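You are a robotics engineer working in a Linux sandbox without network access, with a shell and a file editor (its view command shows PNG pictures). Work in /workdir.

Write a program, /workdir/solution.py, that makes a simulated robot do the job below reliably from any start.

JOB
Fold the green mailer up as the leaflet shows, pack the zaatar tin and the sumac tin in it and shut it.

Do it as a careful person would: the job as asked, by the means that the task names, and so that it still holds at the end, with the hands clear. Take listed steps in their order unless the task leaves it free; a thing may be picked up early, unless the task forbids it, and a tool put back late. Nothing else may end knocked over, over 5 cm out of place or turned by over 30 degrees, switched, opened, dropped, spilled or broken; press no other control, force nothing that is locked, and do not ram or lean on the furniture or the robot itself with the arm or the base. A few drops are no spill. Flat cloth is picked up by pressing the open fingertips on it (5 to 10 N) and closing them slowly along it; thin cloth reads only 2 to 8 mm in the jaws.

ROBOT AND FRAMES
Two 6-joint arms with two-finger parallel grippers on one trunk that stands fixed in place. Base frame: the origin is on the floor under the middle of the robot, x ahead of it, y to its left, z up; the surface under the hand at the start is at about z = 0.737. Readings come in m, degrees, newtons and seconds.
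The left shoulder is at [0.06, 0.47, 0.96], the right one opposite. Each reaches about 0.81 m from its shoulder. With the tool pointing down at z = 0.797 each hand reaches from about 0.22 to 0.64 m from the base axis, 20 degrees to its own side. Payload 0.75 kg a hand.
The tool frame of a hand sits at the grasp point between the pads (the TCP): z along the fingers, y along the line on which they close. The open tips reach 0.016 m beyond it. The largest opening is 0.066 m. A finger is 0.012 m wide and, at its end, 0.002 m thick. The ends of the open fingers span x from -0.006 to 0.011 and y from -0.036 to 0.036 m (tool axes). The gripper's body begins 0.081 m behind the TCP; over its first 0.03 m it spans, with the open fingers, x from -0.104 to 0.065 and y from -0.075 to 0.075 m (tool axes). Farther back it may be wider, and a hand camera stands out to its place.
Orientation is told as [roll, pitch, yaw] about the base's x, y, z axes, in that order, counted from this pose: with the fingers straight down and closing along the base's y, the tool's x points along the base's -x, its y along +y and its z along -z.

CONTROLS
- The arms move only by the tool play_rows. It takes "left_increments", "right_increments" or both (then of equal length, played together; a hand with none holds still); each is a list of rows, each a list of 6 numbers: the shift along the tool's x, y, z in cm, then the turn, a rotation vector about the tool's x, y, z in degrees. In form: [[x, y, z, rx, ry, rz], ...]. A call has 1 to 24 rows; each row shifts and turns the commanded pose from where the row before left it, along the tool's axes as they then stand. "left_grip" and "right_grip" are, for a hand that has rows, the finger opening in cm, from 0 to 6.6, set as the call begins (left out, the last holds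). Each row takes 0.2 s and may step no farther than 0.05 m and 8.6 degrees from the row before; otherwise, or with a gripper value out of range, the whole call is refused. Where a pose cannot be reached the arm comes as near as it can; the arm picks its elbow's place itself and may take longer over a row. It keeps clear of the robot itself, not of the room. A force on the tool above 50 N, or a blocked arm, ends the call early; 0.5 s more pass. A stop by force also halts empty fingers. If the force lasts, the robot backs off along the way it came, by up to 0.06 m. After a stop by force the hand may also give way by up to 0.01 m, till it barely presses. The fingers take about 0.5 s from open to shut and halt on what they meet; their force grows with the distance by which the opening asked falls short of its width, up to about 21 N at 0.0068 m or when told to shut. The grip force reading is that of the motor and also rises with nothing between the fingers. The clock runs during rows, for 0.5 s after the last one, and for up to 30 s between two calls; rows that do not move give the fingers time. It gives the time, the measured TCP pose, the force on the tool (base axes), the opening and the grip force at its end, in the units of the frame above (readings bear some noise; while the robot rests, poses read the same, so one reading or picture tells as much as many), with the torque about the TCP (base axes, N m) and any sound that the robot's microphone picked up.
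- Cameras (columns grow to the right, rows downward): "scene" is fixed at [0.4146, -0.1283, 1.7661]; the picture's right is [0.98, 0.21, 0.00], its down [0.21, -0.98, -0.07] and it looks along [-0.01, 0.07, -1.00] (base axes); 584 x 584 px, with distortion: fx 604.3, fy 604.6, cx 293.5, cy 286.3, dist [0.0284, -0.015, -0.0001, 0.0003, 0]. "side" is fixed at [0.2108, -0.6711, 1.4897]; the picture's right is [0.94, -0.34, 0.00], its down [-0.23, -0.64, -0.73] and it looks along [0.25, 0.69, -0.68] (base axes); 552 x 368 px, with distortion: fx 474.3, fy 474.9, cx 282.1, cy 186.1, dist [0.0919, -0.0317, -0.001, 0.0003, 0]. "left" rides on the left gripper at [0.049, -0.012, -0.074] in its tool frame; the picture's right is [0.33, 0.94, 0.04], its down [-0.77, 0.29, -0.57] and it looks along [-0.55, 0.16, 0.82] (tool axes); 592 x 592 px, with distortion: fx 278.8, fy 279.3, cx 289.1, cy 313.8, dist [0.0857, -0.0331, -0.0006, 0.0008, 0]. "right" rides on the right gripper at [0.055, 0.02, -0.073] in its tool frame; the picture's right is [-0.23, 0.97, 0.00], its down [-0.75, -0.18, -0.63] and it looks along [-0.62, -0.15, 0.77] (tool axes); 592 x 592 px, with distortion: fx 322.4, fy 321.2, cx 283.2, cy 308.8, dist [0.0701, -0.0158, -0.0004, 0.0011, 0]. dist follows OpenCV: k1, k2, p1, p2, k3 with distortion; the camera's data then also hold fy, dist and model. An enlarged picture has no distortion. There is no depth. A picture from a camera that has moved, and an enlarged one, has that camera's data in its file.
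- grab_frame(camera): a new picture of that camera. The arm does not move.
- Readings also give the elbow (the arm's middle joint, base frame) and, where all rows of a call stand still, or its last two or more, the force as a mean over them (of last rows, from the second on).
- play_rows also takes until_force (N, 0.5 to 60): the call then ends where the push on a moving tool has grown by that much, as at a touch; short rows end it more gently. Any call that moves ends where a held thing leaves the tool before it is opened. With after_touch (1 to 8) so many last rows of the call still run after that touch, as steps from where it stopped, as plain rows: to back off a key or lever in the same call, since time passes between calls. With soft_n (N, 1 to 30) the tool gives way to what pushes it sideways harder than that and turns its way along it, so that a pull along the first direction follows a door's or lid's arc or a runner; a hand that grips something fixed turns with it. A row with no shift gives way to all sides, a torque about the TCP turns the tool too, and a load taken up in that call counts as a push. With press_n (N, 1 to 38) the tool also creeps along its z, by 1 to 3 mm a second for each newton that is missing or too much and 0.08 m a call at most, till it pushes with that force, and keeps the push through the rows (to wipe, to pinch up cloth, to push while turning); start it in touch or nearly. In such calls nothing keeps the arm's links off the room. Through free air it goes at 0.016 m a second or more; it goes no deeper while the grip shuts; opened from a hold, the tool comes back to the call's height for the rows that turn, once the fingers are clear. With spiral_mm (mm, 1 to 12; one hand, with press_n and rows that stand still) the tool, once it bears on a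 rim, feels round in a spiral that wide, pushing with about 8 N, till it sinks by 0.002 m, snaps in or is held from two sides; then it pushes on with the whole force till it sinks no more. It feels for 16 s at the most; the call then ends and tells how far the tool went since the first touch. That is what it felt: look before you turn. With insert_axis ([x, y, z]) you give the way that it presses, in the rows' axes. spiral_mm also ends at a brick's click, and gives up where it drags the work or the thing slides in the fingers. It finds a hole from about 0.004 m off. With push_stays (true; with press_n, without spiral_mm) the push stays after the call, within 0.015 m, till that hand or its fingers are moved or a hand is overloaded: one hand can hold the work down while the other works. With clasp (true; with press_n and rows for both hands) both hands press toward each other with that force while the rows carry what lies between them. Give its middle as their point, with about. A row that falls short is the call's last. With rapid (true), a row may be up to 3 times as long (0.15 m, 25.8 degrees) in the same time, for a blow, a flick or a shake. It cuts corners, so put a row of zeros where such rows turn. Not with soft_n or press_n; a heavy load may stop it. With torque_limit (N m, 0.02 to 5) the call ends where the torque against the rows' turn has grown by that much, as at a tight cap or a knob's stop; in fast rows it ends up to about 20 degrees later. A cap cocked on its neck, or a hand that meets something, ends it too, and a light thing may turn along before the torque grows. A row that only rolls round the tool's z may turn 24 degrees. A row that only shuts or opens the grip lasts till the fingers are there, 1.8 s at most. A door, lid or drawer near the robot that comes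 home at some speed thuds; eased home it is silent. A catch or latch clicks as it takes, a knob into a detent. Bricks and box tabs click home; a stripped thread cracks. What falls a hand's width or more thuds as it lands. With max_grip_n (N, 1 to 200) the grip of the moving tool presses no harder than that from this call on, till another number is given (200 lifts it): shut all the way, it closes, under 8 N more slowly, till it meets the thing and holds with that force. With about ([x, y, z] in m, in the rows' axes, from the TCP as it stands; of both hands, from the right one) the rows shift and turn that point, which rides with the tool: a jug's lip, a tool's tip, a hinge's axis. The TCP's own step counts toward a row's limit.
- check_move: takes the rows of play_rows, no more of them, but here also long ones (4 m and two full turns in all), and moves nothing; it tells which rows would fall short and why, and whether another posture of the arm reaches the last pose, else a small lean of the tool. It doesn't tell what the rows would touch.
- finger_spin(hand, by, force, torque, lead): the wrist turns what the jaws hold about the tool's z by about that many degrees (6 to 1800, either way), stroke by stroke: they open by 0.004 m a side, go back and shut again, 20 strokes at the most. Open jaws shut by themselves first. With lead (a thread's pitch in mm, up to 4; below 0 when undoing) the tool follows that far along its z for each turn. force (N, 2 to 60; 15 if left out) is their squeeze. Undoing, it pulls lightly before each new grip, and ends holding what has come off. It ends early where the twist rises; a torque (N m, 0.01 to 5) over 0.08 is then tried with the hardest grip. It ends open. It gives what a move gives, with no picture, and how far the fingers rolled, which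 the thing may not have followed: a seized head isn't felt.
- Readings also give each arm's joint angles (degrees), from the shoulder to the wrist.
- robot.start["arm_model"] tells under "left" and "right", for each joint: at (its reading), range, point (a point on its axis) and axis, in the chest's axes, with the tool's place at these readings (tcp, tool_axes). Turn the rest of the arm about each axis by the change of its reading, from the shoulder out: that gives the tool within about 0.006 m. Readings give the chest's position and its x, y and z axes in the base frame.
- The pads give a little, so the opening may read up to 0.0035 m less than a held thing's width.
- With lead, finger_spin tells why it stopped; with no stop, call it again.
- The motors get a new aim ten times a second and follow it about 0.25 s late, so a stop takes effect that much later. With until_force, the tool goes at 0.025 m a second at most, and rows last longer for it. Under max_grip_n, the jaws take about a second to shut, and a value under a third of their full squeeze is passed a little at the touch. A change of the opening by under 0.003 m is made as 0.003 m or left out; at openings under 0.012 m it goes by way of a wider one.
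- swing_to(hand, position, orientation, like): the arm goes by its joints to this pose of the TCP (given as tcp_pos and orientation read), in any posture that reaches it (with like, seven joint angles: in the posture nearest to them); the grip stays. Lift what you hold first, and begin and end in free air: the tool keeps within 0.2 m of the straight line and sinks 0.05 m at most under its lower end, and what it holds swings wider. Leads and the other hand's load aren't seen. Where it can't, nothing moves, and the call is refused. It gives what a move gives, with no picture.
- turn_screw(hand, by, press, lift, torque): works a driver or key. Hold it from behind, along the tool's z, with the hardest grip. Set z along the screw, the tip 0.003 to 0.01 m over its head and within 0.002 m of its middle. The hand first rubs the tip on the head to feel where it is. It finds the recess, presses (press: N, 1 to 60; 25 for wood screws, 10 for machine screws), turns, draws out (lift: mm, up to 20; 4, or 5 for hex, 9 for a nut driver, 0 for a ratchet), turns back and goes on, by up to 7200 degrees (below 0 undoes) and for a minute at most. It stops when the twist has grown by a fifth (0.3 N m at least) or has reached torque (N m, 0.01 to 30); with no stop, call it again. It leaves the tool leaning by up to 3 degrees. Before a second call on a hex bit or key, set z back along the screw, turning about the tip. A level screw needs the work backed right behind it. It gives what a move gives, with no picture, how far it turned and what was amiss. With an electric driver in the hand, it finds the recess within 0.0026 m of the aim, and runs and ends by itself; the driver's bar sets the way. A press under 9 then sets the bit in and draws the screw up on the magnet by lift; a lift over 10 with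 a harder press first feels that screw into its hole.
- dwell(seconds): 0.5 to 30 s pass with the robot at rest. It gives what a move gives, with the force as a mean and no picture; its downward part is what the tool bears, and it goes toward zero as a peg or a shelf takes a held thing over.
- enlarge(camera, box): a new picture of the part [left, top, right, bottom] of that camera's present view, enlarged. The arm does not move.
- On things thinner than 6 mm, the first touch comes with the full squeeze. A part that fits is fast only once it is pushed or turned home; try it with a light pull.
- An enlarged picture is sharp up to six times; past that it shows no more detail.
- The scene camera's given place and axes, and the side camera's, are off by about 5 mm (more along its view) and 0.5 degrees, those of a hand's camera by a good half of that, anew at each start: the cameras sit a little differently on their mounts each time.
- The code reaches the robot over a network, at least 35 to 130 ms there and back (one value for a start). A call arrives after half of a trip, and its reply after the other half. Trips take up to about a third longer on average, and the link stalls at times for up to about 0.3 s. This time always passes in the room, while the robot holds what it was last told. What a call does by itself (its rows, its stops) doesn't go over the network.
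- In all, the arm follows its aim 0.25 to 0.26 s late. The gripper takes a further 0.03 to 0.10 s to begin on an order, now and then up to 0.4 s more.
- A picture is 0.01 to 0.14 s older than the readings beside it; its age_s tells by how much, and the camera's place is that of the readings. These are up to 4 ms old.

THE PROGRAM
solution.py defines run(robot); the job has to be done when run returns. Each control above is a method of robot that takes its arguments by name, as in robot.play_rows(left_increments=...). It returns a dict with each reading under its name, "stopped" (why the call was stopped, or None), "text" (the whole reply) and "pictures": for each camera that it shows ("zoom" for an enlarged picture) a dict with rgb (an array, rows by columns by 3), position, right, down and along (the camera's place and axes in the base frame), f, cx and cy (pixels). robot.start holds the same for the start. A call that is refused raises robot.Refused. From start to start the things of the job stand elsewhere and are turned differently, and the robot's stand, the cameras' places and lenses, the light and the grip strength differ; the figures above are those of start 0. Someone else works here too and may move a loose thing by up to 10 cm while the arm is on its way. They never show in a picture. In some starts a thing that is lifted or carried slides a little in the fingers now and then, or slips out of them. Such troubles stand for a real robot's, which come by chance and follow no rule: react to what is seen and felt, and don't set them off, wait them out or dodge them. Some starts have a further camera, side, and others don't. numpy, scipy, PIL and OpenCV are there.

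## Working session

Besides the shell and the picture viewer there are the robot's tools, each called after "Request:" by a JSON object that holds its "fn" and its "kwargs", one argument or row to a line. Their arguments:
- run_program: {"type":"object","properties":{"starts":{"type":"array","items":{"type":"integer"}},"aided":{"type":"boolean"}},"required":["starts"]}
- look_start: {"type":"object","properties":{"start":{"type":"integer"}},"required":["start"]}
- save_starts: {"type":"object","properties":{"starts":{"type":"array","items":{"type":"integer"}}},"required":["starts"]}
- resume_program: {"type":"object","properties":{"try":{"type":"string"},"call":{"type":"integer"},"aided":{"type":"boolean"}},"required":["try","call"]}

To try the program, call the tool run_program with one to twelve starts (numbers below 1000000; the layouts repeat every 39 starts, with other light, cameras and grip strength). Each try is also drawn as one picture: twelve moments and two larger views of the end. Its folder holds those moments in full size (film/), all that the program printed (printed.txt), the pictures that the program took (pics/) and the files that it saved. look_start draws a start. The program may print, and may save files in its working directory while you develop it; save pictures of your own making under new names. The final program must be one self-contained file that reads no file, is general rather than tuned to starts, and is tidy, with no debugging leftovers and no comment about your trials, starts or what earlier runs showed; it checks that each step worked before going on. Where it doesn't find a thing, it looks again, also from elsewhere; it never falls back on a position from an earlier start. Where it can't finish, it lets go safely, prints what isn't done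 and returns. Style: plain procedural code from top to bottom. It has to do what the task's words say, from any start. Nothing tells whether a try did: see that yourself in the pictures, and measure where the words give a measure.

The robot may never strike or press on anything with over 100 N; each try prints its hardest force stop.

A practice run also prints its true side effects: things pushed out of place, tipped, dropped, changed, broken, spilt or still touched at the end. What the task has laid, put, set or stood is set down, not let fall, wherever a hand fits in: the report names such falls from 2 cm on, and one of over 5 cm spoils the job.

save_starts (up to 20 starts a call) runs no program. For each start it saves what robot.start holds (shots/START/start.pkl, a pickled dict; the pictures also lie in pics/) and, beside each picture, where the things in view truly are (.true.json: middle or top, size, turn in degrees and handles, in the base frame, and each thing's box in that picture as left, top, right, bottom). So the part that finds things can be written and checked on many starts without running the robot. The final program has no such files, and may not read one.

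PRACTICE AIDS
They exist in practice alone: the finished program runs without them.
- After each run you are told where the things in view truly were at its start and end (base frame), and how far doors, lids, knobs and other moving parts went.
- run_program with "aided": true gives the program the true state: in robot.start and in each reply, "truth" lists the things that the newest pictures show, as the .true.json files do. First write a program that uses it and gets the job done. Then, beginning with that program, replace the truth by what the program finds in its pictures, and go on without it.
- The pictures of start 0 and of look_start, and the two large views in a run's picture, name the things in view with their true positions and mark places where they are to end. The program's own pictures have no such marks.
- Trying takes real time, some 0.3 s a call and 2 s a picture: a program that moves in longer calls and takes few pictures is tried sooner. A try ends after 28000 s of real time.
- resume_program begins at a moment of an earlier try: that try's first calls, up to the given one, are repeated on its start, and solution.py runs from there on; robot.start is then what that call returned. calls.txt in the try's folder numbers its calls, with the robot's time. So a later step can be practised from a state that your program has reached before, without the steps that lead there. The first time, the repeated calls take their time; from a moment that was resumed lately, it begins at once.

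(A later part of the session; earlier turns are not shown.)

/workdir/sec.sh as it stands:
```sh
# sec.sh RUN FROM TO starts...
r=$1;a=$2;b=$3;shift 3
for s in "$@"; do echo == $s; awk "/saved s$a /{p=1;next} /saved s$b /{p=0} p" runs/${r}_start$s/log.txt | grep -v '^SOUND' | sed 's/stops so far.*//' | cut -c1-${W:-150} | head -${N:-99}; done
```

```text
truly, at the start (base frame, m): green mailer middle [0.316, -0.231, 0.745], turned -84.0 degrees; zaatar tin middle [0.403, 0.087, 0.768], turned -52.0 degrees; green mailer inside top [0.32, -0.231, 0.746], turned -84.0 degrees; sumac tin middle [0.327, 0.116, 0.768], turned -46.0 degrees; narrow beech board middle [0.376, 0.086, 0.749], turned -95.0 degrees; green mailer right outer wall middle [0.329, -0.352, 0.745], turned to -0.0 degrees (shut 90.0, open 0.0); green mailer left inner wall middle [0.296, -0.05, 0.745], turned to 0.0 degrees (shut 90.0, open 0.0); green mailer right wall top middle [0.332, -0.382, 0.745], turned to 0.0 degrees (shut 90.0, open 0.0); green mailer right back ear middle [0.413, -0.338, 0.745], turned to 0.0 degrees (shut 90.0, open 0.0); green mailer right inner wall middle [0.335, -0.413, 0.745], turned to 0.0 degrees (shut 90.0, open 0.0); green mailer right front ear middle [0.244, -0.356, 0.745], turned to -0.0 degrees (shut 90.0, open 0.0); green mailer left wall top middle [0.3, -0.08, 0.745], turned to 0.0 degrees (shut 90.0, open 0.0); green mailer back wall middle [0.402, -0.222, 0.745], turned to -0.0 degrees (shut 90.0, open 0.0); green mailer front wall middle [0.23, -0.241, 0.745], turned to 0.0 degrees (shut 90.0, open 0.0); green mailer left back ear middle [0.388, -0.107, 0.745], turned to 0.0 degrees (shut 90.0, open 0.0); green mailer left outer wall middle [0.303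, -0.111, 0.745], turned to -0.0 degrees (shut 90.0, open 0.0)
truly, at the end (base frame, m): green mailer middle [0.379, -0.041, 0.745], turned -90.0 degrees; zaatar tin middle [0.404, 0.284, 0.768], turned -64.0 degrees; green mailer inside top [0.383, -0.041, 0.746], turned -90.0 degrees; sumac tin middle [0.335, 0.328, 0.768], turned -58.0 degrees; green mailer left inner wall middle [0.379, 0.026, 0.814], turned to -23.0 degrees (shut 90.0, open 0.0); green mailer left wall top middle [0.379, 0.053, 0.8], turned to 88.0 degrees (shut 90.0, open 0.0); green mailer left front ear middle [0.345, 0.049, 0.772], turned to 89.7 degrees (shut 90.0, open 0.0); green mailer left outer wall middle [0.379, 0.055, 0.773], turned to 86.0 degrees (shut 90.0, open 0.0); green mailer front wall middle [0.319, -0.041, 0.772], turned to 88.9 degrees (shut 90.0, open 0.0); green mailer right wall top middle [0.379, -0.131, 0.8], turned to 92.4 degrees (shut 90.0, open 0.0); green mailer right inner wall middle [0.379, -0.127, 0.773], turned to 86.8 degrees (shut 90.0, open 0.0); green mailer right outer wall middle [0.379, -0.134, 0.773], turned to 89.5 degrees (shut 90.0, open 0.0); green mailer left back ear middle [0.413, 0.05, 0.772], turned to 89.1 degrees (shut 90.0, open 0.0); green mailer right back ear middle [0.413, -0.131, 0.772], turned to 89.5 degrees (shut 90.0, open 0.0); green mailer left lid wing middle [0.442, 0.061, 0.859], turned to 0.0 degrees (shut 90.0, open 0.0); green mailer lid middle [0.442, -0.041, 0.857], turned to 0.2 degrees (shut 90.0, open 0.0)
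truly, parts that move: green mailer right outer wall turns from 90 (shut) to 0 (open) degrees: -0 at the start, -0 to 91.7 on the way, 89.5 at the end; green mailer left inner wall turns from 90 (shut) to 0 (open) degrees: 0 at the start, -23.1 to 17 on the way, -23 at the end; green mailer right wall top turns from 90 (shut) to 0 (open) degrees: 0 at the start, -0.1 to 95.5 on the way, 92.4 at the end; green mailer right back ear turns from 90 (shut) to 0 (open) degrees: 0 at the start, -1.4 to 163.2 on the way, 89.5 at the end; green mailer right inner wall turns from 90 (shut) to 0 (open) degrees: 0 at the start, -0.2 to 109.1 on the way, 86.8 at the end; green mailer right front ear turns from 90 (shut) to 0 (open) degrees: -0 at the start, -0 to 172 on the way, 89.5 at the end; green mailer left wall top turns from 90 (shut) to 0 (open) degrees: 0 at the start, -0.3 to 113 on the way, 88 at the end; green mailer back wall turns from 90 (shut) to 0 (open) degrees: -0 at the start, -0 to 87.8 on the way, 87.8 at the end
FAIL t 834.5 the inner wall does not go down lock_side_wall:1587 roll_in:1216
FAIL t 889.3 the inner wall does not go down lock_side_wall:1587 roll_in:1216
FAIL t 944.0 the inner wall does not go down lock_side_wall:1587 roll_in:1216

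start 16: the program ran to its end; ended at 1141 s after 970 calls; force stops 0; side effects: none; picture: runs/090_start16/film.png
truly, at the start (base frame, m): green mailer middle [0.308, -0.166, 0.75], turned -82.0 degrees; zaatar tin middle [0.387, 0.2, 0.772], turned -101.0 degrees; green mailer inside top [0.312, -0.166, 0.751], turned -82.0 degrees; sumac tin middle [0.305, 0.242, 0.772], turned -67.0 degrees; green mailer left inner wall middle [0.283, 0.014, 0.75], turned to 0.0 degrees (shut 90.0, open 0.0); green mailer left front ear middle [0.208, -0.063, 0.75], turned to -0.0 degrees (shut 90.0, open 0.0); green mailer front wall middle [0.223, -0.178, 0.75], turned to 0.0 degrees (shut 90.0, open 0.0); green mailer left outer wall middle [0.291, -0.046, 0.75], turned to -0.0 degrees (shut 90.0, open 0.0); green mailer left wall top middle [0.287, -0.016, 0.75], turned to 0.0 degrees (shut 90.0, open 0.0); narrow beech board middle [0.356, 0.206, 0.753], turned 60.0 degrees; green mailer left back ear middle [0.376, -0.039, 0.75], turned to 0.0 degrees (shut 90.0, open 0.0); green mailer back wall middle [0.394, -0.154, 0.75], turned to -0.0 degrees (shut 90.0, open 0.0); green mailer right front ear middle [0.24, -0.293, 0.75], turned to -0.0 degrees (shut 90.0, open 0.0); green mailer right outer wall middle [0.325, -0.286, 0.75], turned to -0.0 degrees (shut 90.0, open 0.0); green mailer right wall top middle [0.33, -0.317, 0.75], turned to 0.0 degrees (shut 90.0, open 0.0); green mailer right back ear middle [0.409, -0.269, 0.75], turned to 0.0 degrees (shut 90.0, open 0.0)
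truly, at the end (base frame, m): green mailer middle [0.379, -0.033, 0.75], turned -93.0 degrees; zaatar tin middle [0.385, -0.07, 0.765], turned -165.0 degrees; green mailer inside top [0.383, -0.034, 0.751], turned -93.0 degrees; sumac tin middle [0.386, 0.011, 0.765], turned -133.0 degrees; narrow beech board middle [0.348, 0.192, 0.753], turned 59.0 degrees; green mailer right wall top middle [0.375, -0.123, 0.805], turned to 89.6 degrees (shut 90.0, open 0.0); green mailer right outer wall middle [0.375, -0.127, 0.778], turned to 89.5 degrees (shut 90.0, open 0.0); green mailer right front ear middle [0.342, -0.122, 0.777], turned to 89.5 degrees (shut 90.0, open 0.0); green mailer right inner wall middle [0.375, -0.12, 0.778], turned to 89.7 degrees (shut 90.0, open 0.0); green mailer right lid wing middle [0.375, -0.116, 0.783], turned to 88.8 degrees (shut 90.0, open 0.0); green mailer right back ear middle [0.408, -0.125, 0.776], turned to 89.5 degrees (shut 90.0, open 0.0); green mailer left wall top middle [0.383, 0.057, 0.805], turned to 91.6 degrees (shut 90.0, open 0.0); green mailer left front ear middle [0.35, 0.058, 0.777], turned to 89.5 degrees (shut 90.0, open 0.0); green mailer left outer wall middle [0.383, 0.06, 0.778], turned to 89.5 degrees (shut 90.0, open 0.0); green mailer left inner wall middle [0.383, 0.053, 0.778], turned to 87.7 degrees (shut 90.0, open 0.0); green mailer left lid wing middle [0.383, 0.049, 0.783], turned to 88.8 degrees (shut 90.0, open 0.0)
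truly, parts that move: green mailer left inner wall turns from 90 (shut) to 0 (open) degrees: 0 at the start, 0 to 109.7 on the way, 87.7 at the end; green mailer left front ear turns from 90 (shut) to 0 (open) degrees: -0 at the start, -0 to 172 on the way, 89.5 at the end; green mailer front wall turns from 90 (shut) to 0 (open) degrees: 0 at the start, 0 to 90.6 on the way, 89.2 at the end; green mailer left outer wall turns from 90 (shut) to 0 (open) degrees: -0 at the start, -1.5 to 90.5 on the way, 89.5 at the end; green mailer left wall top turns from 90 (shut) to 0 (open) degrees: 0 at the start, -0.3 to 92.2 on the way, 91.6 at the end; green mailer left back ear turns from 90 (shut) to 0 (open) degrees: 0 at the start, -1.8 to 170.7 on the way, 89.5 at the end; green mailer back wall turns from 90 (shut) to 0 (open) degrees: -0 at the start, -0 to 92.3 on the way, 91.2 at the end; green mailer right front ear turns from 90 (shut) to 0 (open) degrees: -0 at the start, -0 to 171.8 on the way, 89.5 at the end

start 18: the program ran to its end; ended at 252 s after 266 calls; force stops 1, the hardest at 50 N; side effects: tin board was pushed out of place; the hand isn't clear of parcel; picture: runs/090_start18/film.png
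truly, at the start (base frame, m): green mailer middle [0.299, -0.174, 0.743], turned -73.0 degrees; zaatar tin middle [0.313, 0.095, 0.765], turned -93.0 degrees; green mailer inside top [0.303, -0.172, 0.745], turned -73.0 degrees; sumac tin middle [0.377, 0.143, 0.765], turned -155.0 degrees; narrow beech board middle [0.35, 0.128, 0.747], turned -73.0 degrees; green mailer right outer wall middle [0.334, -0.289, 0.743], turned to -0.0 degrees (shut 90.0, open 0.0); green mailer right back ear middle [0.414, -0.26, 0.743], turned to 0.0 degrees (shut 90.0, open 0.0); green mailer right wall top middle [0.343, -0.319, 0.743], turned to 0.0 degrees (shut 90.0, open 0.0); green mailer right inner wall middle [0.352, -0.348, 0.743], turned to 0.0 degrees (shut 90.0, open 0.0); green mailer back wall middle [0.382, -0.148, 0.743], turned to -0.0 degrees (shut 90.0, open 0.0); green mailer right front ear middle [0.251, -0.309, 0.743], turned to -0.0 degrees (shut 90.0, open 0.0); green mailer right lid wing middle [0.494, -0.221, 0.743], turned to 0.0 degrees (shut 90.0, open 0.0); green mailer left inner wall middle [0.246, 0.001, 0.743], turned to 0.0 degrees (shut 90.0, open 0.0); green mailer left back ear middle [0.347, -0.038, 0.743], turned to 0.0 degrees (shut 90.0, open 0.0); green mailer left wall top middle [0.255, -0.028, 0.743], turned to 0.0 degrees (shut 90.0, open 0.0); green mailer front wall middle [0.217, -0.199, 0.743], turned to 0.0 degrees (shut 90.0, open 0.0)
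truly, at the end (base frame, m): green mailer middle [0.305, -0.046, 0.743], turned -86.0 degrees; zaatar tin middle [0.308, 0.264, 0.765], turned -91.0 degrees; green mailer inside top [0.309, -0.046, 0.745], turned -86.0 degrees; sumac tin middle [0.371, 0.315, 0.765], turned -153.0 degrees; green mailer left outer wall middle [0.298, 0.075, 0.743], turned to 0.0 degrees (shut 90.0, open 0.0); green mailer left front ear middle [0.213, 0.064, 0.743], turned to 0.0 degrees (shut 90.0, open 0.0); green mailer front wall middle [0.219, -0.051, 0.743], turned to 0.0 degrees (shut 90.0, open 0.0); green mailer left wall top middle [0.296, 0.106, 0.743], turned to -0.1 degrees (shut 90.0, open 0.0); green mailer left back ear middle [0.383, 0.075, 0.743], turned to 0.0 degrees (shut 90.0, open 0.0); green mailer left inner wall middle [0.294, 0.136, 0.743], turned to 0.1 degrees (shut 90.0, open 0.0); green mailer back wall middle [0.392, -0.041, 0.743], turned to -0.0 degrees (shut 90.0, open 0.0); green mailer right outer wall middle [0.313, -0.167, 0.743], turned to -0.0 degrees (shut 90.0, open 0.0); green mailer right front ear middle [0.227, -0.167, 0.743], turned to 0.0 degrees (shut 90.0, open 0.0); green mailer left lid wing middle [0.472, 0.067, 0.743], turned to 0.0 degrees (shut 90.0, open 0.0); green mailer lid middle [0.476, -0.035, 0.743], turned to 0.0 degrees (shut 90.0, open 0.0); green mailer right back ear middle [0.397, -0.156, 0.743], turned to 0.1 degrees (shut 90.0, open 0.0)
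truly, parts that move: green mailer right outer wall turns from 90 (shut) to 0 (open) degrees: -0 at the start, -0 to -0 on the way, -0 at the end; green mailer right back ear turns from 90 (shut) to 0 (open) degrees: 0 at the start, 0 to 0.1 on the way, 0.1 at the end; green mailer right wall top turns from 90 (shut) to 0 (open) degrees: 0 at the start, -0.1 to 0.9 on the way, -0 at the end; green mailer right inner wall turns from 90 (shut) to 0 (open) degrees: 0 at the start, 0 to 0.1 on the way, 0.1 at the end; green mailer back wall turns from 90 (shut) to 0 (open) degrees: -0 at the start, -0 to -0 on the way, -0 at the end; green mailer right front ear turns from 90 (shut) to 0 (open) degrees: -0 at the start, -0 to -0 on the way, 0 at the end; green mailer right lid wing turns from 90 (shut) to 0 (open) degrees: 0 at the start, 0 to 0 on the way, 0 at the end; green mailer left inner wall turns from 90 (shut) to 0 (open) degrees: 0 at the start, 0 to 0.1 on the way, 0.1 at the end
FAIL t 87.2 stopped in row 17 (right hand): the force on the tool passed its limit at 50 N (the readings are from after th make_room:974 drag_blank:957 press_and_slide:873 slide:321
FAIL t 243.8 left hand would fall short: row 9, 10 (row 9: the arm would meet the robot's body; short by 0.004 m and 1.0 de lift_back_wall:1502 hold_down:344 touch_down:292
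FAIL t 251.5 left hand would fall short: row 10 (row 10: the arm would meet the robot's body; short by 0.006 m and 1.0 degr lift_back_wall:1502 hold_down:344 touch_down:292

start 20: the program ran to its end; ended at 313 s after 289 calls; force stops 0; side effects: tin board was pushed out of place; parcel is still touched; picture: runs/090_start20/film.png
truly, at the start (base frame, m): green mailer middle [0.361, -0.073, 0.735], turned -74.0 degrees; zaatar tin middle [0.333, 0.196, 0.759], turned -164.0 degrees; green mailer inside top [0.365, -0.072, 0.737], turned -74.0 degrees; sumac tin middle [0.404, 0.236, 0.759], turned -119.0 degrees; green mailer front wall middle [0.278, -0.097, 0.735], turned to 0.0 degrees (shut 90.0, open 0.0); narrow beech board middle [0.379, 0.214, 0.739], turned -80.0 degrees; green mailer back wall middle [0.444, -0.048, 0.735], turned to -0.0 degrees (shut 90.0, open 0.0); green mailer right outer wall middle [0.395, -0.189, 0.735], turned to -0.0 degrees (shut 90.0, open 0.0); green mailer right front ear middle [0.312, -0.208, 0.735], turned to -0.0 degrees (shut 90.0, open 0.0); green mailer left outer wall middle [0.327, 0.043, 0.735], turned to -0.0 degrees (shut 90.0, open 0.0); green mailer left front ear middle [0.247, 0.015, 0.735], turned to -0.0 degrees (shut 90.0, open 0.0); green mailer right wall top middle [0.404, -0.219, 0.735], turned to 0.0 degrees (shut 90.0, open 0.0); green mailer right back ear middle [0.476, -0.16, 0.735], turned to 0.0 degrees (shut 90.0, open 0.0); green mailer left wall top middle [0.319, 0.073, 0.735], turned to 0.0 degrees (shut 90.0, open 0.0); green mailer left back ear middle [0.41, 0.062, 0.735], turned to 0.0 degrees (shut 90.0, open 0.0); green mailer left inner wall middle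 [0.31, 0.102, 0.735], turned to 0.0 degrees (shut 90.0, open 0.0)
truly, at the end (base frame, m): green mailer middle [0.305, -0.036, 0.735], turned -89.0 degrees; zaatar tin middle [0.325, 0.265, 0.759], turned -169.0 degrees; green mailer inside top [0.309, -0.036, 0.737], turned -89.0 degrees; sumac tin middle [0.409, 0.288, 0.759], turned -127.0 degrees; green mailer left outer wall middle [0.302, 0.085, 0.735], turned to 0.0 degrees (shut 90.0, open 0.0); green mailer left front ear middle [0.217, 0.078, 0.735], turned to 0.0 degrees (shut 90.0, open 0.0); green mailer left wall top middle [0.301, 0.116, 0.735], turned to -0.1 degrees (shut 90.0, open 0.0); green mailer front wall middle [0.218, -0.038, 0.735], turned to 0.0 degrees (shut 90.0, open 0.0); green mailer left inner wall middle [0.3, 0.146, 0.735], turned to 0.1 degrees (shut 90.0, open 0.0); green mailer left back ear middle [0.387, 0.082, 0.736], turned to 0.0 degrees (shut 90.0, open 0.0); green mailer back wall middle [0.391, -0.034, 0.737], turned to 2.8 degrees (shut 90.0, open 0.0); green mailer right wall top middle [0.308, -0.188, 0.735], turned to 0.0 degrees (shut 90.0, open 0.0); green mailer right outer wall middle [0.308, -0.157, 0.735], turned to 0.0 degrees (shut 90.0, open 0.0); green mailer right inner wall middle [0.309, -0.218, 0.735], turned to -0.0 degrees (shut 90.0, open 0.0); green mailer right front ear middle [0.222, -0.154, 0.735], turned to 0.0 degrees (shut 90.0, open 0.0); green mailer right back ear middle [0.393, -0.15, 0.736], turned to 0.0 degrees (shut 90.0, open 0.0)
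truly, parts that move: green mailer front wall turns from 90 (shut) to 0 (open) degrees: 0 at the start, 0 to 0 on the way, 0 at the end; green mailer back wall turns from 90 (shut) to 0 (open) degrees: -0 at the start, -0 to 17.2 on the way, 2.8 at the end; green mailer right outer wall turns from 90 (shut) to 0 (open) degrees: -0 at the start, -0 to -0 on the way, 0 at the end; green mailer right front ear turns from 90 (shut) to 0 (open) degrees: -0 at the start, -0 to -0 on the way, 0 at the end; green mailer left outer wall turns from 90 (shut) to 0 (open) degrees: -0 at the start, -0 to -0 on the way, 0 at the end; green mailer left front ear turns from 90 (shut) to 0 (open) degrees: -0 at the start, -0 to -0 on the way, 0 at the end; green mailer right wall top turns from 90 (shut) to 0 (open) degrees: 0 at the start, 0 to 0 on the way, 0 at the end; green mailer right back ear turns from 90 (shut) to 0 (open) degrees: 0 at the start, 0 to 0 on the way, 0 at the end
FAIL t 211.0 the back wall fell back lift_back_wall:1506
FAIL t 261.6 the back wall fell back lift_back_wall:1506
FAIL t 312.6 the back wall fell back lift_back_wall:1506

start 21: the program ran to its end; ended at 1196 s after 1011 calls; force stops 0; side effects: tin board was pushed out of place; picture: runs/090_start21/film.png
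truly, at the start (base frame, m): green mailer middle [0.335, -0.129, 0.744], turned -82.0 degrees; zaatar tin middle [0.322, 0.227, 0.765], turned -87.0 degrees; green mailer inside top [0.339, -0.129, 0.745], turned -82.0 degrees; sumac tin middle [0.443, 0.224, 0.765], turned 115.0 degrees; green mailer front wall middle [0.25, -0.141, 0.744], turned to 0.0 degrees (shut 90.0, open 0.0); green mailer right outer wall middle [0.352, -0.249, 0.744], turned to -0.0 degrees (shut 90.0, open 0.0); green mailer back wall middle [0.421, -0.117, 0.744], turned to -0.0 degrees (shut 90.0, open 0.0); narrow beech board middle [0.383, 0.209, 0.747], turned -86.0 degrees; green mailer right front ear middle [0.267, -0.256, 0.744], turned to -0.0 degrees (shut 90.0, open 0.0); green mailer right wall top middle [0.357, -0.279, 0.744], turned to 0.0 degrees (shut 90.0, open 0.0); green mailer right back ear middle [0.436, -0.232, 0.744], turned to 0.0 degrees (shut 90.0, open 0.0); green mailer left outer wall middle [0.318, -0.009, 0.744], turned to -0.0 degrees (shut 90.0, open 0.0); green mailer left front ear middle [0.235, -0.026, 0.744], turned to -0.0 degrees (shut 90.0, open 0.0); green mailer right inner wall middle [0.361, -0.309, 0.744], turned to 0.0 degrees (shut 90.0, open 0.0); green mailer left back ear middle [0.403, -0.002, 0.744], turned to 0.0 degrees (shut 90.0, open 0.0); green mailer left wall top middle [0.314, 0.021, 0.744], turned to 0.0 degrees (shut 90.0, open 0.0)
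truly, at the end (base frame, m): green mailer middle [0.341, -0.004, 0.744], turned -94.0 degrees; zaatar tin middle [0.359, -0.044, 0.758], turned -156.0 degrees; green mailer inside top [0.345, -0.005, 0.745], turned -94.0 degrees; sumac tin middle [0.36, 0.04, 0.758], turned 45.0 degrees; green mailer right lid wing middle [0.337, -0.106, 0.821], turned to -15.2 degrees (shut 90.0, open 0.0); green mailer left lid wing middle [0.352, 0.096, 0.821], turned to -14.7 degrees (shut 90.0, open 0.0); green mailer right wall top middle [0.334, -0.094, 0.799], turned to 94.1 degrees (shut 90.0, open 0.0); green mailer left wall top middle [0.348, 0.085, 0.799], turned to 94.5 degrees (shut 90.0, open 0.0); green mailer left front ear middle [0.315, 0.088, 0.77], turned to 89.5 degrees (shut 90.0, open 0.0); green mailer left outer wall middle [0.348, 0.089, 0.772], turned to 89.5 degrees (shut 90.0, open 0.0); green mailer right outer wall middle [0.334, -0.098, 0.772], turned to 89.5 degrees (shut 90.0, open 0.0); green mailer right inner wall middle [0.335, -0.091, 0.771], turned to 85.1 degrees (shut 90.0, open 0.0); green mailer left inner wall middle [0.347, 0.082, 0.771], turned to 84.7 degrees (shut 90.0, open 0.0); green mailer lid middle [0.345, -0.005, 0.816], turned to 72.4 degrees (shut 90.0, open 0.0); green mailer back wall middle [0.4, -0.009, 0.772], turned to 90.6 degrees (shut 90.0, open 0.0); narrow beech board middle [0.382, 0.279, 0.747], turned -88.0 degrees
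truly, parts that move: green mailer front wall turns from 90 (shut) to 0 (open) degrees: 0 at the start, 0 to 90.8 on the way, 89.4 at the end; green mailer right outer wall turns from 90 (shut) to 0 (open) degrees: -0 at the start, -0 to 92.2 on the way, 89.5 at the end; green mailer back wall turns from 90 (shut) to 0 (open) degrees: -0 at the start, -0 to 91.4 on the way, 90.6 at the end; green mailer right front ear turns from 90 (shut) to 0 (open) degrees: -0 at the start, -0 to 172 on the way, 89.5 at the end; green mailer right wall top turns from 90 (shut) to 0 (open) degrees: 0 at the start, -0.1 to 95.9 on the way, 94.1 at the end; green mailer right back ear turns from 90 (shut) to 0 (open) degrees: 0 at the start, 0 to 168.8 on the way, 89.5 at the end; green mailer left outer wall turns from 90 (shut) to 0 (open) degrees: -0 at the start, -0.9 to 90.5 on the way, 89.5 at the end; green mailer left front ear turns from 90 (shut) to 0 (open) degrees: -0 at the start, -0 to 172 on the way, 89.5 at the end
FAIL t 1061.2 the lid sprang open close_lid:1632
FAIL t 1113.6 the left arm does not reach close_lid:1630 shut_lid:1463 follow:1453 reachable:142
FAIL t 1193.7 the lid sprang open close_lid:1632

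start 23: the program ran to its end; ended at 955 s after 823 calls; force stops 1, the hardest at 57 N; side effects: tin board was pushed out of place; parcel front is still touched; parcel left inner is still touched; picture: runs/090_start23/film.png
truly, at the start (base frame, m): green mailer middle [0.267, -0.259, 0.739], turned -118.0 degrees; zaatar tin middle [0.306, 0.048, 0.762], turned -79.0 degrees; green mailer inside top [0.27, -0.261, 0.741], turned -118.0 degrees; sumac tin middle [0.377, 0.065, 0.762], turned 155.0 degrees; narrow beech board middle [0.351, 0.053, 0.743], turned 120.0 degrees; green mailer left inner wall middle [0.352, -0.098, 0.739], turned to 0.0 degrees (shut 90.0, open 0.0); green mailer left front ear middle [0.246, -0.117, 0.739], turned to -0.0 degrees (shut 90.0, open 0.0); green mailer right lid wing middle [0.372, -0.43, 0.739], turned to 0.0 degrees (shut 90.0, open 0.0); green mailer right back ear middle [0.288, -0.402, 0.739], turned to 0.0 degrees (shut 90.0, open 0.0); green mailer left wall top middle [0.338, -0.125, 0.739], turned to 0.0 degrees (shut 90.0, open 0.0); green mailer left outer wall middle [0.323, -0.152, 0.739], turned to -0.0 degrees (shut 90.0, open 0.0); green mailer lid middle [0.418, -0.34, 0.739], turned to -0.0 degrees (shut 90.0, open 0.0); green mailer back wall middle [0.343, -0.3, 0.739], turned to -0.0 degrees (shut 90.0, open 0.0); green mailer right outer wall middle [0.21, -0.366, 0.739], turned to -0.0 degrees (shut 90.0, open 0.0); green mailer right wall top middle [0.196, -0.393, 0.739], turned to 0.0 degrees (shut 90.0, open 0.0); green mailer right inner wall middle [0.181, -0.42, 0.739], turned to 0.0 degrees (shut 90.0, open 0.0)
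truly, at the end (base frame, m): green mailer middle [0.409, -0.028, 0.739], turned -101.0 degrees; zaatar tin middle [0.328, 0.297, 0.762], turned -107.0 degrees; green mailer inside top [0.413, -0.029, 0.741], turned -101.0 degrees; sumac tin middle [0.398, 0.278, 0.762], turned 127.0 degrees; green mailer left inner wall middle [0.428, 0.071, 0.793], turned to 111.6 degrees (shut 90.0, open 0.0); green mailer left front ear middle [0.393, 0.066, 0.766], turned to 91.1 degrees (shut 90.0, open 0.0); green mailer left wall top middle [0.433, 0.096, 0.788], turned to 8.3 degrees (shut 90.0, open 0.0); green mailer left outer wall middle [0.43, 0.079, 0.762], turned to 55.7 degrees (shut 90.0, open 0.0); green mailer front wall middle [0.351, -0.017, 0.766], turned to 89.2 degrees (shut 90.0, open 0.0); green mailer left back ear middle [0.46, 0.056, 0.766], turned to 85.9 degrees (shut 90.0, open 0.0); green mailer right inner wall middle [0.393, -0.113, 0.767], turned to 86.4 degrees (shut 90.0, open 0.0); green mailer right wall top middle [0.392, -0.116, 0.794], turned to 92.8 degrees (shut 90.0, open 0.0); green mailer right outer wall middle [0.392, -0.12, 0.767], turned to 89.5 degrees (shut 90.0, open 0.0); green mailer left lid wing middle [0.472, 0.064, 0.851], turned to -1.4 degrees (shut 90.0, open 0.0); green mailer right back ear middle [0.425, -0.123, 0.766], turned to 89.5 degrees (shut 90.0, open 0.0); green mailer lid middle [0.453, -0.036, 0.849], turned to 18.5 degrees (shut 90.0, open 0.0)
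truly, parts that move: green mailer left inner wall turns from 90 (shut) to 0 (open) degrees: 0 at the start, -0.1 to 111.6 on the way, 111.6 at the end; green mailer left front ear turns from 90 (shut) to 0 (open) degrees: -0 at the start, -0 to 172 on the way, 91.1 at the end; green mailer right lid wing turns from 90 (shut) to 0 (open) degrees: 0 at the start, -0.5 to 7.3 on the way, -0.5 at the end; green mailer right back ear turns from 90 (shut) to 0 (open) degrees: 0 at the start, 0 to 163 on the way, 89.5 at the end; green mailer left wall top turns from 90 (shut) to 0 (open) degrees: 0 at the start, -0.3 to 13.9 on the way, 8.3 at the end; green mailer left outer wall turns from 90 (shut) to 0 (open) degrees: -0 at the start, -2.2 to 80.8 on the way, 55.7 at the end; green mailer lid turns from 90 (shut) to 0 (open) degrees: -0 at the start, -0 to 44.7 on the way, 18.5 at the end; green mailer back wall turns from 90 (shut) to 0 (open) degrees: -0 at the start, -0 to 88.9 on the way, 88.2 at the end
FAIL t 813.4 the side wall fell back lift_side_wall:1567
FAIL t 899.1 stopped in row 2 (left hand): the arm was blocked; the commanded pose is now the measured one lock_side_wall:1582 iron_top:1290
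FAIL t 955.0 stopped in row 2 (left hand): the force on the tool passed its limit at 57 N (the readings are from after the  lock_side_wall:1582 iron_top:1290

start 25: the program ran to its end; ended at 1222 s after 1005 calls; force stops 0; side effects: tin board was pushed out of place; parcel lid is still touched; picture: runs/090_start25/film.png
truly, at the start (base frame, m): green mailer middle [0.333, -0.141, 0.736], turned -60.0 degrees; zaatar tin middle [0.256, 0.134, 0.76], turned 130.0 degrees; green mailer inside top [0.337, -0.139, 0.738], turned -60.0 degrees; sumac tin middle [0.358, 0.126, 0.76], turned 15.0 degrees; narrow beech board middle [0.303, 0.146, 0.74], turned -86.0 degrees; green mailer left back ear middle [0.348, 0.002, 0.736], turned to 0.0 degrees (shut 90.0, open 0.0); green mailer right outer wall middle [0.394, -0.246, 0.736], turned to -0.0 degrees (shut 90.0, open 0.0); green mailer left lid wing middle [0.431, 0.034, 0.736], turned to 0.0 degrees (shut 90.0, open 0.0); green mailer right wall top middle [0.41, -0.273, 0.736], turned to 0.0 degrees (shut 90.0, open 0.0); green mailer right front ear middle [0.318, -0.285, 0.736], turned to -0.0 degrees (shut 90.0, open 0.0); green mailer left inner wall middle [0.241, 0.016, 0.736], turned to 0.0 degrees (shut 90.0, open 0.0); green mailer right back ear middle [0.465, -0.198, 0.736], turned to 0.0 degrees (shut 90.0, open 0.0); green mailer left wall top middle [0.256, -0.01, 0.736], turned to 0.0 degrees (shut 90.0, open 0.0); green mailer right inner wall middle [0.425, -0.299, 0.736], turned to 0.0 degrees (shut 90.0, open 0.0); green mailer front wall middle [0.259, -0.185, 0.736], turned to 0.0 degrees (shut 90.0, open 0.0); green mailer back wall middle [0.408, -0.098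, 0.736], turned to -0.0 degrees (shut 90.0, open 0.0)
truly, at the end (base frame, m): green mailer middle [0.334, -0.046, 0.736], turned -99.0 degrees; zaatar tin middle [0.341, -0.107, 0.753], turned 68.0 degrees; sumac tin middle [0.343, -0.049, 0.753], turned -47.0 degrees; green mailer lid middle [0.347, -0.048, 0.827], turned to 50.6 degrees (shut 90.0, open 0.0); green mailer left lid wing middle [0.346, 0.036, 0.812], turned to 87.6 degrees (shut 90.0, open 0.0); green mailer tuck flap middle [0.289, -0.038, 0.882], turned to -18.3 degrees (shut 90.0, open 0.0); green mailer left wall top middle [0.348, 0.043, 0.792], turned to 86.5 degrees (shut 90.0, open 0.0); green mailer left inner wall middle [0.348, 0.04, 0.765], turned to 92.7 degrees (shut 90.0, open 0.0); green mailer left outer wall middle [0.349, 0.047, 0.764], turned to 89.5 degrees (shut 90.0, open 0.0); green mailer right lid wing middle [0.329, -0.148, 0.828], turned to -1.2 degrees (shut 90.0, open 0.0); green mailer left front ear middle [0.316, 0.048, 0.763], turned to 89.5 degrees (shut 90.0, open 0.0); green mailer back wall middle [0.392, -0.055, 0.764], turned to 91.2 degrees (shut 90.0, open 0.0); green mailer front wall middle [0.276, -0.036, 0.764], turned to 90.0 degrees (shut 90.0, open 0.0); green mailer right wall top middle [0.32, -0.135, 0.791], turned to 93.8 degrees (shut 90.0, open 0.0); green mailer right outer wall middle [0.319, -0.138, 0.764], turned to 89.5 degrees (shut 90.0, open 0.0); green mailer right inner wall middle [0.32, -0.131, 0.764], turned to 85.4 degrees (shut 90.0, open 0.0)
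truly, parts that move: green mailer left back ear turns from 90 (shut) to 0 (open) degrees: 0 at the start, 0 to 166.3 on the way, 89.5 at the end; green mailer right outer wall turns from 90 (shut) to 0 (open) degrees: -0 at the start, -0 to 92.1 on the way, 89.5 at the end; green mailer left lid wing turns from 90 (shut) to 0 (open) degrees: 0 at the start, -0.3 to 114.6 on the way, 87.6 at the end; green mailer right wall top turns from 90 (shut) to 0 (open) degrees: 0 at the start, -0.2 to 96.6 on the way, 93.8 at the end; green mailer right front ear turns from 90 (shut) to 0 (open) degrees: -0 at the start, -0 to 172 on the way, 89.5 at the end; green mailer left inner wall turns from 90 (shut) to 0 (open) degrees: 0 at the start, 0 to 110.3 on the way, 92.7 at the end; green mailer right back ear turns from 90 (shut) to 0 (open) degrees: 0 at the start, -0.1 to 166.5 on the way, 89.5 at the end; green mailer left wall top turns from 90 (shut) to 0 (open) degrees: 0 at the start, -0.4 to 93 on the way, 86.5 at the end
FAIL t 1080.0 right hand would fall short: row 22 (row 22: the arm would meet the robot's body; short by 0.002 m and 3.0 deg fold_lid:1619 bend_tuck:1426
FAIL t 1147.4 right hand would fall short: row 4, 5 (row 4: the arm would meet the robot's body; short by 0.001 m and 4.0 de fold_lid:1619 bend_tuck:1426
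FAIL t 1221.5 right hand would fall short: row 4 (row 4: the arm would meet the robot's body; short by 0.001 m and 3.0 degre fold_lid:1619 bend_tuck:1426
```

```bash
cd /workdir; W=170 N=9 sh sec.sh 090 14 15 1 3 21 25 6 16
```

```text
== 1
L38 lid=8 topR=90/93 [-2, 7, -1] 825
L39 lid=8 topR=90/93 innerR=90/86 ERR[-2.1  2.7 -1. ]t0 [2, -4, 1] 1225
('pinch', 0.0, 0.0) Le[2,-1,5]F[-3,2,6] Re[2,1,2]F[7,6,-2] box[0,-5,10,-17,5] lid=22 wingL=9
(46, 98) Le[-1,3,-6]F[2,-3,-4] Re[-2,-1,-3]F[-6,-8,-1] box[-4,32,3,-15,0] lid=13 wingL=-0
fork Le[-4,-7,2]F[-5,5,0] Re[-3,0,-2]F[1,0,-2] 
36 Le[-3,-5,0]F[0,0,4] Re[-8,-4,-12]F[1,1,5] box[17,0,3,-41,0] lid=54 tuck=-2 wingL=-7 wingR=-0
open Le[-3,-1,-1]F[6,-6,-1] Re[-1,1,2]F[1,6,-2] box[10,-2,3,-37,0] back=91 lid=72 topL=90 wingL=-19 topR=96 wingR=-13
down Le[1,4,-4]F[0,0,6] box[-25,-34,3,-28,0] lid=74 innerL=89 wingL=-20 wingR=-14
L40 lid=52/57 wingL=-3/-9 topR=90/94 wingR=7/-2 ERR[ 1.9 -2.5 -0.9]t0 [-24, -32, -28] 209
== 3
L38 lid=7 [-2, 9, -1] 580
L39 lid=7 tuck=-8/-0 [1, -3, 0] 1331
('pinch', 0.0, 0.0) Le[9,7,4]F[0,4,5] Re[6,-3,4]F[-1,-4,5] box[5,1,34,-1,34] wingL=6 wingR=8
(46, 98) Le[0,3,-6]F[5,-6,-2] Re[0,-2,-2]F[-7,-8,1] box[44,12,2,-4,0] lid=43 topL=95 innerL=84 wingL=-0 topR=94 innerR=85 wingR=1
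fork Le[11,16,-4]F[-4,14,1] Re[5,-11,-5]F[3,-4,0] box[50,1,4,-1,1] lid=46 tuck=-2 wingL=1
36 Le[4,7,-4]F[1,5,2] Re[4,-14,-9]F[2,-3,10] box[32,-2,5,0,2] lid=71 tuck=-0 wingL=-11 topR=95 wingR=-12
open Le[-3,1,-3]F[2,-1,4] Re[-2,-1,-3]F[-1,-1,-6] box[23,7,2,-2,0] lid=62 tuck=-2 wingL=-6 wingR=-6
down Le[0,4,-5]F[1,-2,6] box[21,10,2,-3,0] back=91 lid=75 tuck=-1 wingL=-16 wingR=-16
L40 lid=62 topL=90/95 innerL=90/84 wingL=-3 topR=90/95 wingR=50/-6 [26, 12, -3] 741
== 21
L38 lid=8 innerL=90/87 wingL=-2/2 [-7, 6, -3] 658
L39 lid=8 innerL=90/87 ERR[-2.8  2.7  0.3]t0 [4, -5, 1] 1172
('pinch', 0.0, 0.0) Le[2,1,2]F[8,-5,-2] Re[2,0,3]F[1,1,3] box[-4,5,2,0,0] lid=11
(46, 98) Le[1,3,-3]F[6,-5,-2] Re[0,-3,-2]F[-6,-10,1] box[-27,28,2,3,0] lid=14 tuck=-2 wingR=4
fork Le[15,13,0]F[-4,16,3] Re[12,-17,-1]F[4,-5,0] box[-24,12,2,12,0] back=91 lid=16 tuck=-5 wingR=11
36 Le[-2,-3,3]F[0,0,3] Re[-1,-6,-5]F[3,2,10] box[-40,37,3,7,1] lid=58 tuck=-1 wingL=-6 topR=96 innerR=85 wingR=-1
open Le[-3,-1,-3]F[6,-7,-3] Re[2,-3,1]F[2,-3,4] box[-39,34,19,7,10] lid=76 wingL=-18 wingR=-15
down Le[1,5,-8]F[1,0,3] box[-57,-15,2,4,0] lid=44 tuck=1 wingL=-7 wingR=-4
L40 lid=92/44 topL=90/93 innerL=90/86 wingL=88/-7 topR=90/95 innerR=90/85 wingR=88/-4 ERR[ 1.1 -4.7 -1. ]t0 [-57, -12, 5] 1140
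== 25
L38 lid=2/8 tuck=5/-0 topL=90/87 wingL=16/-0 topR=90/80 wingR=6/1 1186
L39 lid=-0/8 tuck=-12/-0 topL=90/87 wingL=18/-0 topR=90/80 innerR=90/99 wingR=9/1 2147
('pinch', 1.9, 0.0) Le[0,-3,3]F[6,-6,-1] Re[2,0,2]F[2,1,3] box[-1,1,5,-1,2] lid=4 wingL=18
(46, 98) Le[10,7,3]F[6,-1,3] Re[5,-9,-2]F[-8,-15,3] box[-19,34,10,-18,5] lid=7 tuck=-2 wingL=67
fork Le[16,14,-1]F[-2,13,3] Re[6,-8,-2]F[-2,-9,0] box[-8,29,4,-15,0] lid=8 tuck=-1 wingL=108
STOP Le[11,21,-7]F[0,4,1] Re[-12,-4,-6]F[-3,-5,4] box[-6,27,3,-17,0] lid=17 tuck=-3 wingL=94 stopped in row 4 (left hand): the held thing left the tool; the commanded pos
36 Le[5,6,-1]F[3,7,2] Re[-7,-4,-7]F[-1,-4,11] box[3,17,14,-22,6] tuck=-36 wingL=115 topR=92 innerR=88 wingR=-5
open Le[-8,-5,-4]F[1,-1,3] Re[-3,5,3]F[0,1,6] box[0,14,10,-21,4] lid=72 tuck=-27 wingL=88 topR=95 innerR=85 wingR=-12
down Le[-6,-2,-5]F[1,0,6] box[-30,-42,3,-15,0] back=91 lid=69 tuck=-18 wingR=-10
== 6
L38 topL=90/94 innerL=90/86 [-3, 13, -2] 669
L39 topL=90/94 innerL=90/86 ERR[ 0.3  2.9 -0.2]t0 [-1, -3, 0] 1741
('pinch', 1.8, 1.8) Le[1,-1,1]F[9,-6,0] Re[0,0,1]F[-2,-3,4] box[-4,4,3,0,0] wingR=-0
(46, 98) Le[2,0,1]F[4,-5,2] Re[-3,2,1]F[-6,-7,4] box[-1,4,3,0,0] lid=1 wingL=46 wingR=97
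fork Le[0,1,-3]F[-4,7,-1] Re[-2,2,1]F[-2,-2,9] box[-2,3,4,1,0] wingL=96 wingR=99
36 Le[-2,-2,-2]F[1,1,2] Re[-9,-1,-5]F[0,-1,11] box[-3,0,4,-1,1] lid=39 wingL=93 wingR=98
open Le[-3,0,-1]F[6,-6,0] Re[-1,-1,-1]F[-1,-1,-4] box[1,-5,3,-2,0] back=91 lid=54 wingL=88 wingR=88
down Le[-2,1,-4]F[1,-2,5] box[1,-4,3,-2,0] lid=72
L40 lid=57 topL=90/94 innerL=90/86 wingL=79/88 wingR=87 [3, -4, -3] 889
== 16
L38 [-4, 10, -2] 208
L39 ERR[-0.8  3.3  0.2]t0 [0, -3, 1] 1342
('pinch', 1.9, 1.9) Le[-1,-1,-1]F[4,-2,0] Re[2,0,0]F[4,2,0] box[-3,-1,0,1,0] wingL=-1
(46, 98) Le[-1,0,-2]F[4,-4,1] Re[1,2,0]F[-4,-5,2] box[-1,-2,0,2,0] wingL=44 wingR=99
fork Le[-1,-1,-4]F[-5,9,-1] Re[1,1,1]F[3,2,4] box[-3,-4,1,3,1] wingL=96 wingR=101
36 Le[-3,-2,-2]F[1,0,2] Re[-2,-1,-3]F[4,3,12] box[-2,-4,1,3,1] lid=37 wingL=93 wingR=100
open Le[-2,0,-2]F[2,-1,6] Re[1,-2,-3]F[-1,3,-5] box[2,-8,0,-1,0] lid=53 wingL=88 wingR=88
down Le[-1,1,-3]F[3,-3,5] box[1,-7,0,-1,0] back=91 lid=71
L40 lid=57 wingL=81/88 wingR=90 697
```

```bash
cd /workdir && for s in 1 3 21 25; do echo == $s; grep -n -m1 -B7 -A1 'lid=\([0-9]*/\)\?[6-9]\( \|$\)' runs/090_start$s/log.txt | cut -c1-170; done; W=170 N=22 sh sec.sh 090 9 11 23 14
```

```text
== 1
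8-blank [307.9 -33.8] 0 0.96
9-saved s1 t 79.1
10-cal 0.49 20 93 {1: array([-1.7,  0.8, -0.7,  4.4, -0.5, -4.9]), -1: array([ 0.8,  0.6, -0.5, -2.6,  0.2,  1.1])} {1: array([-0.8, -2.9,  3.5, -0.3,  0.3,  0.1]), -1: a
11-saved s2 t 148.6
12-L1 72
13-('in', 5, -1, 2) box[-3,0,3,0,0]
14-top Re[-3,2,0]F[12,1,1]  back=23 lid=31 wingR=8
15:L2 back=7 lid=4/8 186
16-over Re[-2,4,1]F[8,7,-2]  back=72 lid=25 wingR=3
== 3
8-blank [310.  -36.3] 0 0.86
9-saved s1 t 88.8
10-cal 0.55 20 95 {1: array([ 0.1,  0.6, -0.5,  0.5, -0.2,  0.3]), -1: array([ 0.9,  0.5, -0.6, -2.6, -0.8,  3. ])} {1: array([-2.4, -1.7,  1.3, -0.3, -0.2, -0.1]), -1: a
11-saved s2 t 158.6
12-L1 92
13-('in', 5, -1, 2) box[-4,0,2,-1,0]
14-top Re[-2,2,-1]F[13,1,0] box[-5,0,2,-1,0] back=25 lid=27 wingR=9
15:L2 back=7 lid=3/6 109
16-over Re[-3,3,0]F[8,7,-2] box[-3,0,2,0,0] back=75 lid=21 wingR=3
== 21
9-blank [309.7 -36. ] 1 0.86
10-saved s1 t 76.7
11-cal 0.42 20 122 {1: array([-1.4,  0.3, -0.1,  3.1, -1.7, -1.4]), -1: array([ 0.8,  0.9, -1.2, -3.6,  1.5,  0.8])} {1: array([-1.1, -1.1,  1.3,  0. , -0.2, -0.1]), -1: 
12-saved s2 t 146.5
13-L1 348
14-('in', 5, -1, 2) box[-2,2,2,0,0]
15-top Re[-4,3,1]F[11,1,0]  back=23 lid=32 wingR=7
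16:L2 back=8/5 lid=3/8 391
17-over Re[-1,3,2]F[8,6,-1] box[-1,1,2,0,0] back=70 lid=28 wingR=3
== 25
42-saved s6 t 451.5
43-L14 45
44-over Re[-2,2,0]F[8,6,-2] box[0,2,3,0,0] back=90 fearL=87
45-L15 back=65 lid=4/10 48
46-L16 46
47-swept Re[2,-1,-1]F[0,-1,-5] box[0,0,3,1,0] back=70 bearR=74
48-L17 back=64 bearR=38 48
49:swept Re[-1,-1,-3]F[-7,-7,1] box[3,3,3,1,0] back=50 lid=9 bearR=166
50-L18 back=53 bearR=88 [3, 3, 1] 45
== 23
L31 innerR=90/86 394
('in', 7, 1, 0) box[-5,0,4,-1,0] front=90 fearL=90 bearL=83 topR=93
top Le[-11,-18,-2]F[-5,9,2] box[-7,1,4,0,0] outerL=2 topL=14 innerL=62
L32 topL=4 innerL=21/29 fearL=87/90 innerR=90/86 [1, -4, 0] 373
bent Le[-4,-1,-4]F[-5,6,1] box[0,1,4,-2,0] back=87 outerL=24 topL=8 innerL=44
L33 lid=15/18 outerL=22? topL=8/2 innerL=34/38 innerR=90/86 [3, -1, 0] 160
FAIL t 813.4 the side wall fell back lift_side_wall:1567
L34 lid=15/18 outerL=22 topL=7/2 innerL=34/38 fearL=87 bearL=82 innerR=90/86 [0, -5, 0] 251
L35 topL=7/2 innerL=34/38 fearL=87/90 innerR=90/86 ERR[ 0.7 -3.6 -0.8]t0 [-1, 3, 0] 93
L36 topL=8/2 innerL=33/38 innerR=90/86 [4, -1, 0] 181
bent Le[-4,-4,-1]F[-5,6,5] box[-2,-6,4,-2,0] outerL=81 topL=13 innerL=92 bearL=88
L37 lid=14/18 outerL=54? topL=3 innerL=116/46 innerR=90/86 wingR=-4/-0 [5, -7, -1] 470
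saved s10 t 882.5
L38 outerL=48? topL=7/2 innerL=122/46 innerR=90/86 397
laid Le[-7,-11,6]F[-6,4,4] box[-7,-1,4,-1,0] outerL=69 topL=10 innerL=86 bearL=87
(12, np.float64(59.9)) Le[-13,-8,-7]F[-4,4,10] box[-8,1,4,0,0] outerL=66 topL=12 innerL=108 bearL=95
(24, np.float64(58.6)) Le[-16,-7,-6]F[-4,5,29] box[-8,2,4,0,0] outerL=68 topL=10 innerL=110 bearL=104
(32, np.float64(58.3)) Le[-16,-5,-4]F[0,-2,41] box[-8,2,4,-1,0] topL=8 innerL=111 bearL=105
STOP Le[-15,-4,-4]F[0,0,2] Re[3,-2,0]F[-2,-1,2] box[-9,3,4,-1,0] outerL=69 topL=7 
FAIL t 899.1 stopped in row 2 (left hand): the arm was blocked; the commanded pose is now the measured one lock_side_wall:1582 iron_top:1290
L39 tuck=-4/-0 outerL=52 topL=10 innerL=98/94 fearL=104/90 bearL=82? innerR=90/86 268
L40 fearL=103/90 bearL=82/86 innerR=90/86 ERR[ 0.4 -3.8 -0.1]t0 [0, 3, 0] 93
== 14
L27 lid=-3/0 482
('in', 5, 0, -2) box[2,-1,-3,0,0] front=89 back=88 bearL=87
top Le[2,-1,0]F[-1,12,6]  outerL=-0 topL=39 innerL=17
L28 lid=-3/0 topL=4/16 innerL=11/4 487
bent Le[-1,1,-1]F[-3,7,2] box[1,0,-3,0,0] outerL=87 topL=75 innerL=16 bearL=89
L29 lid=-3/0 outerL=47? topL=9/37 innerL=29/5 391
saved s10 t 796.4
L30 topL=7/37 innerL=26/5 fearL=87/90 491
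laid Le[-1,-1,2]F[-4,5,3] box[0,0,-3,0,0] outerL=90 topL=51 innerL=6
(12, np.float64(58.5)) Le[-13,-4,-8]F[-4,2,8]  outerL=89 topL=94 innerL=10
(24, np.float64(57.8)) Le[-14,0,-7]F[-4,6,25]  topL=99 innerL=7
(32, np.float64(57.5)) Le[-14,1,-5]F[-4,4,33] 
(39, np.float64(57.4)) Le[-14,2,-4]F[5,-2,42] 
L31 lid=-3/0 outerL=49? topL=47/55 innerL=12/5 347
level Le[0,-4,11]F[-10,14,20] box[1,0,-3,0,0] outerL=68 topL=106 innerL=0 fearL=154 bearL=150
(40, 41) Le[-1,-6,14]F[-9,10,20]  outerL=73 topL=99 innerL=7 fearL=158 bearL=155
FAIL t 834.5 the inner wall does not go down lock_side_wall:1587 roll_in:1216
L32 outerL=48 topL=49/59 innerL=12/5 fearL=92 bearL=91/87 innerR=90/87 [-2, -7, 0] 352
L33 topL=50/59 innerL=13/5 innerR=90/87 83
L34 topL=50/58 innerL=12/5 innerR=90/87 488
level Le[-1,-10,19]F[-6,7,19]  outerL=80 topL=91 innerL=-21 fearL=90 bearL=88 innerR=87
(40, 44) Le[-1,-3,14]F[-8,12,21]  outerL=71 topL=112 innerL=-19 bearL=88
```

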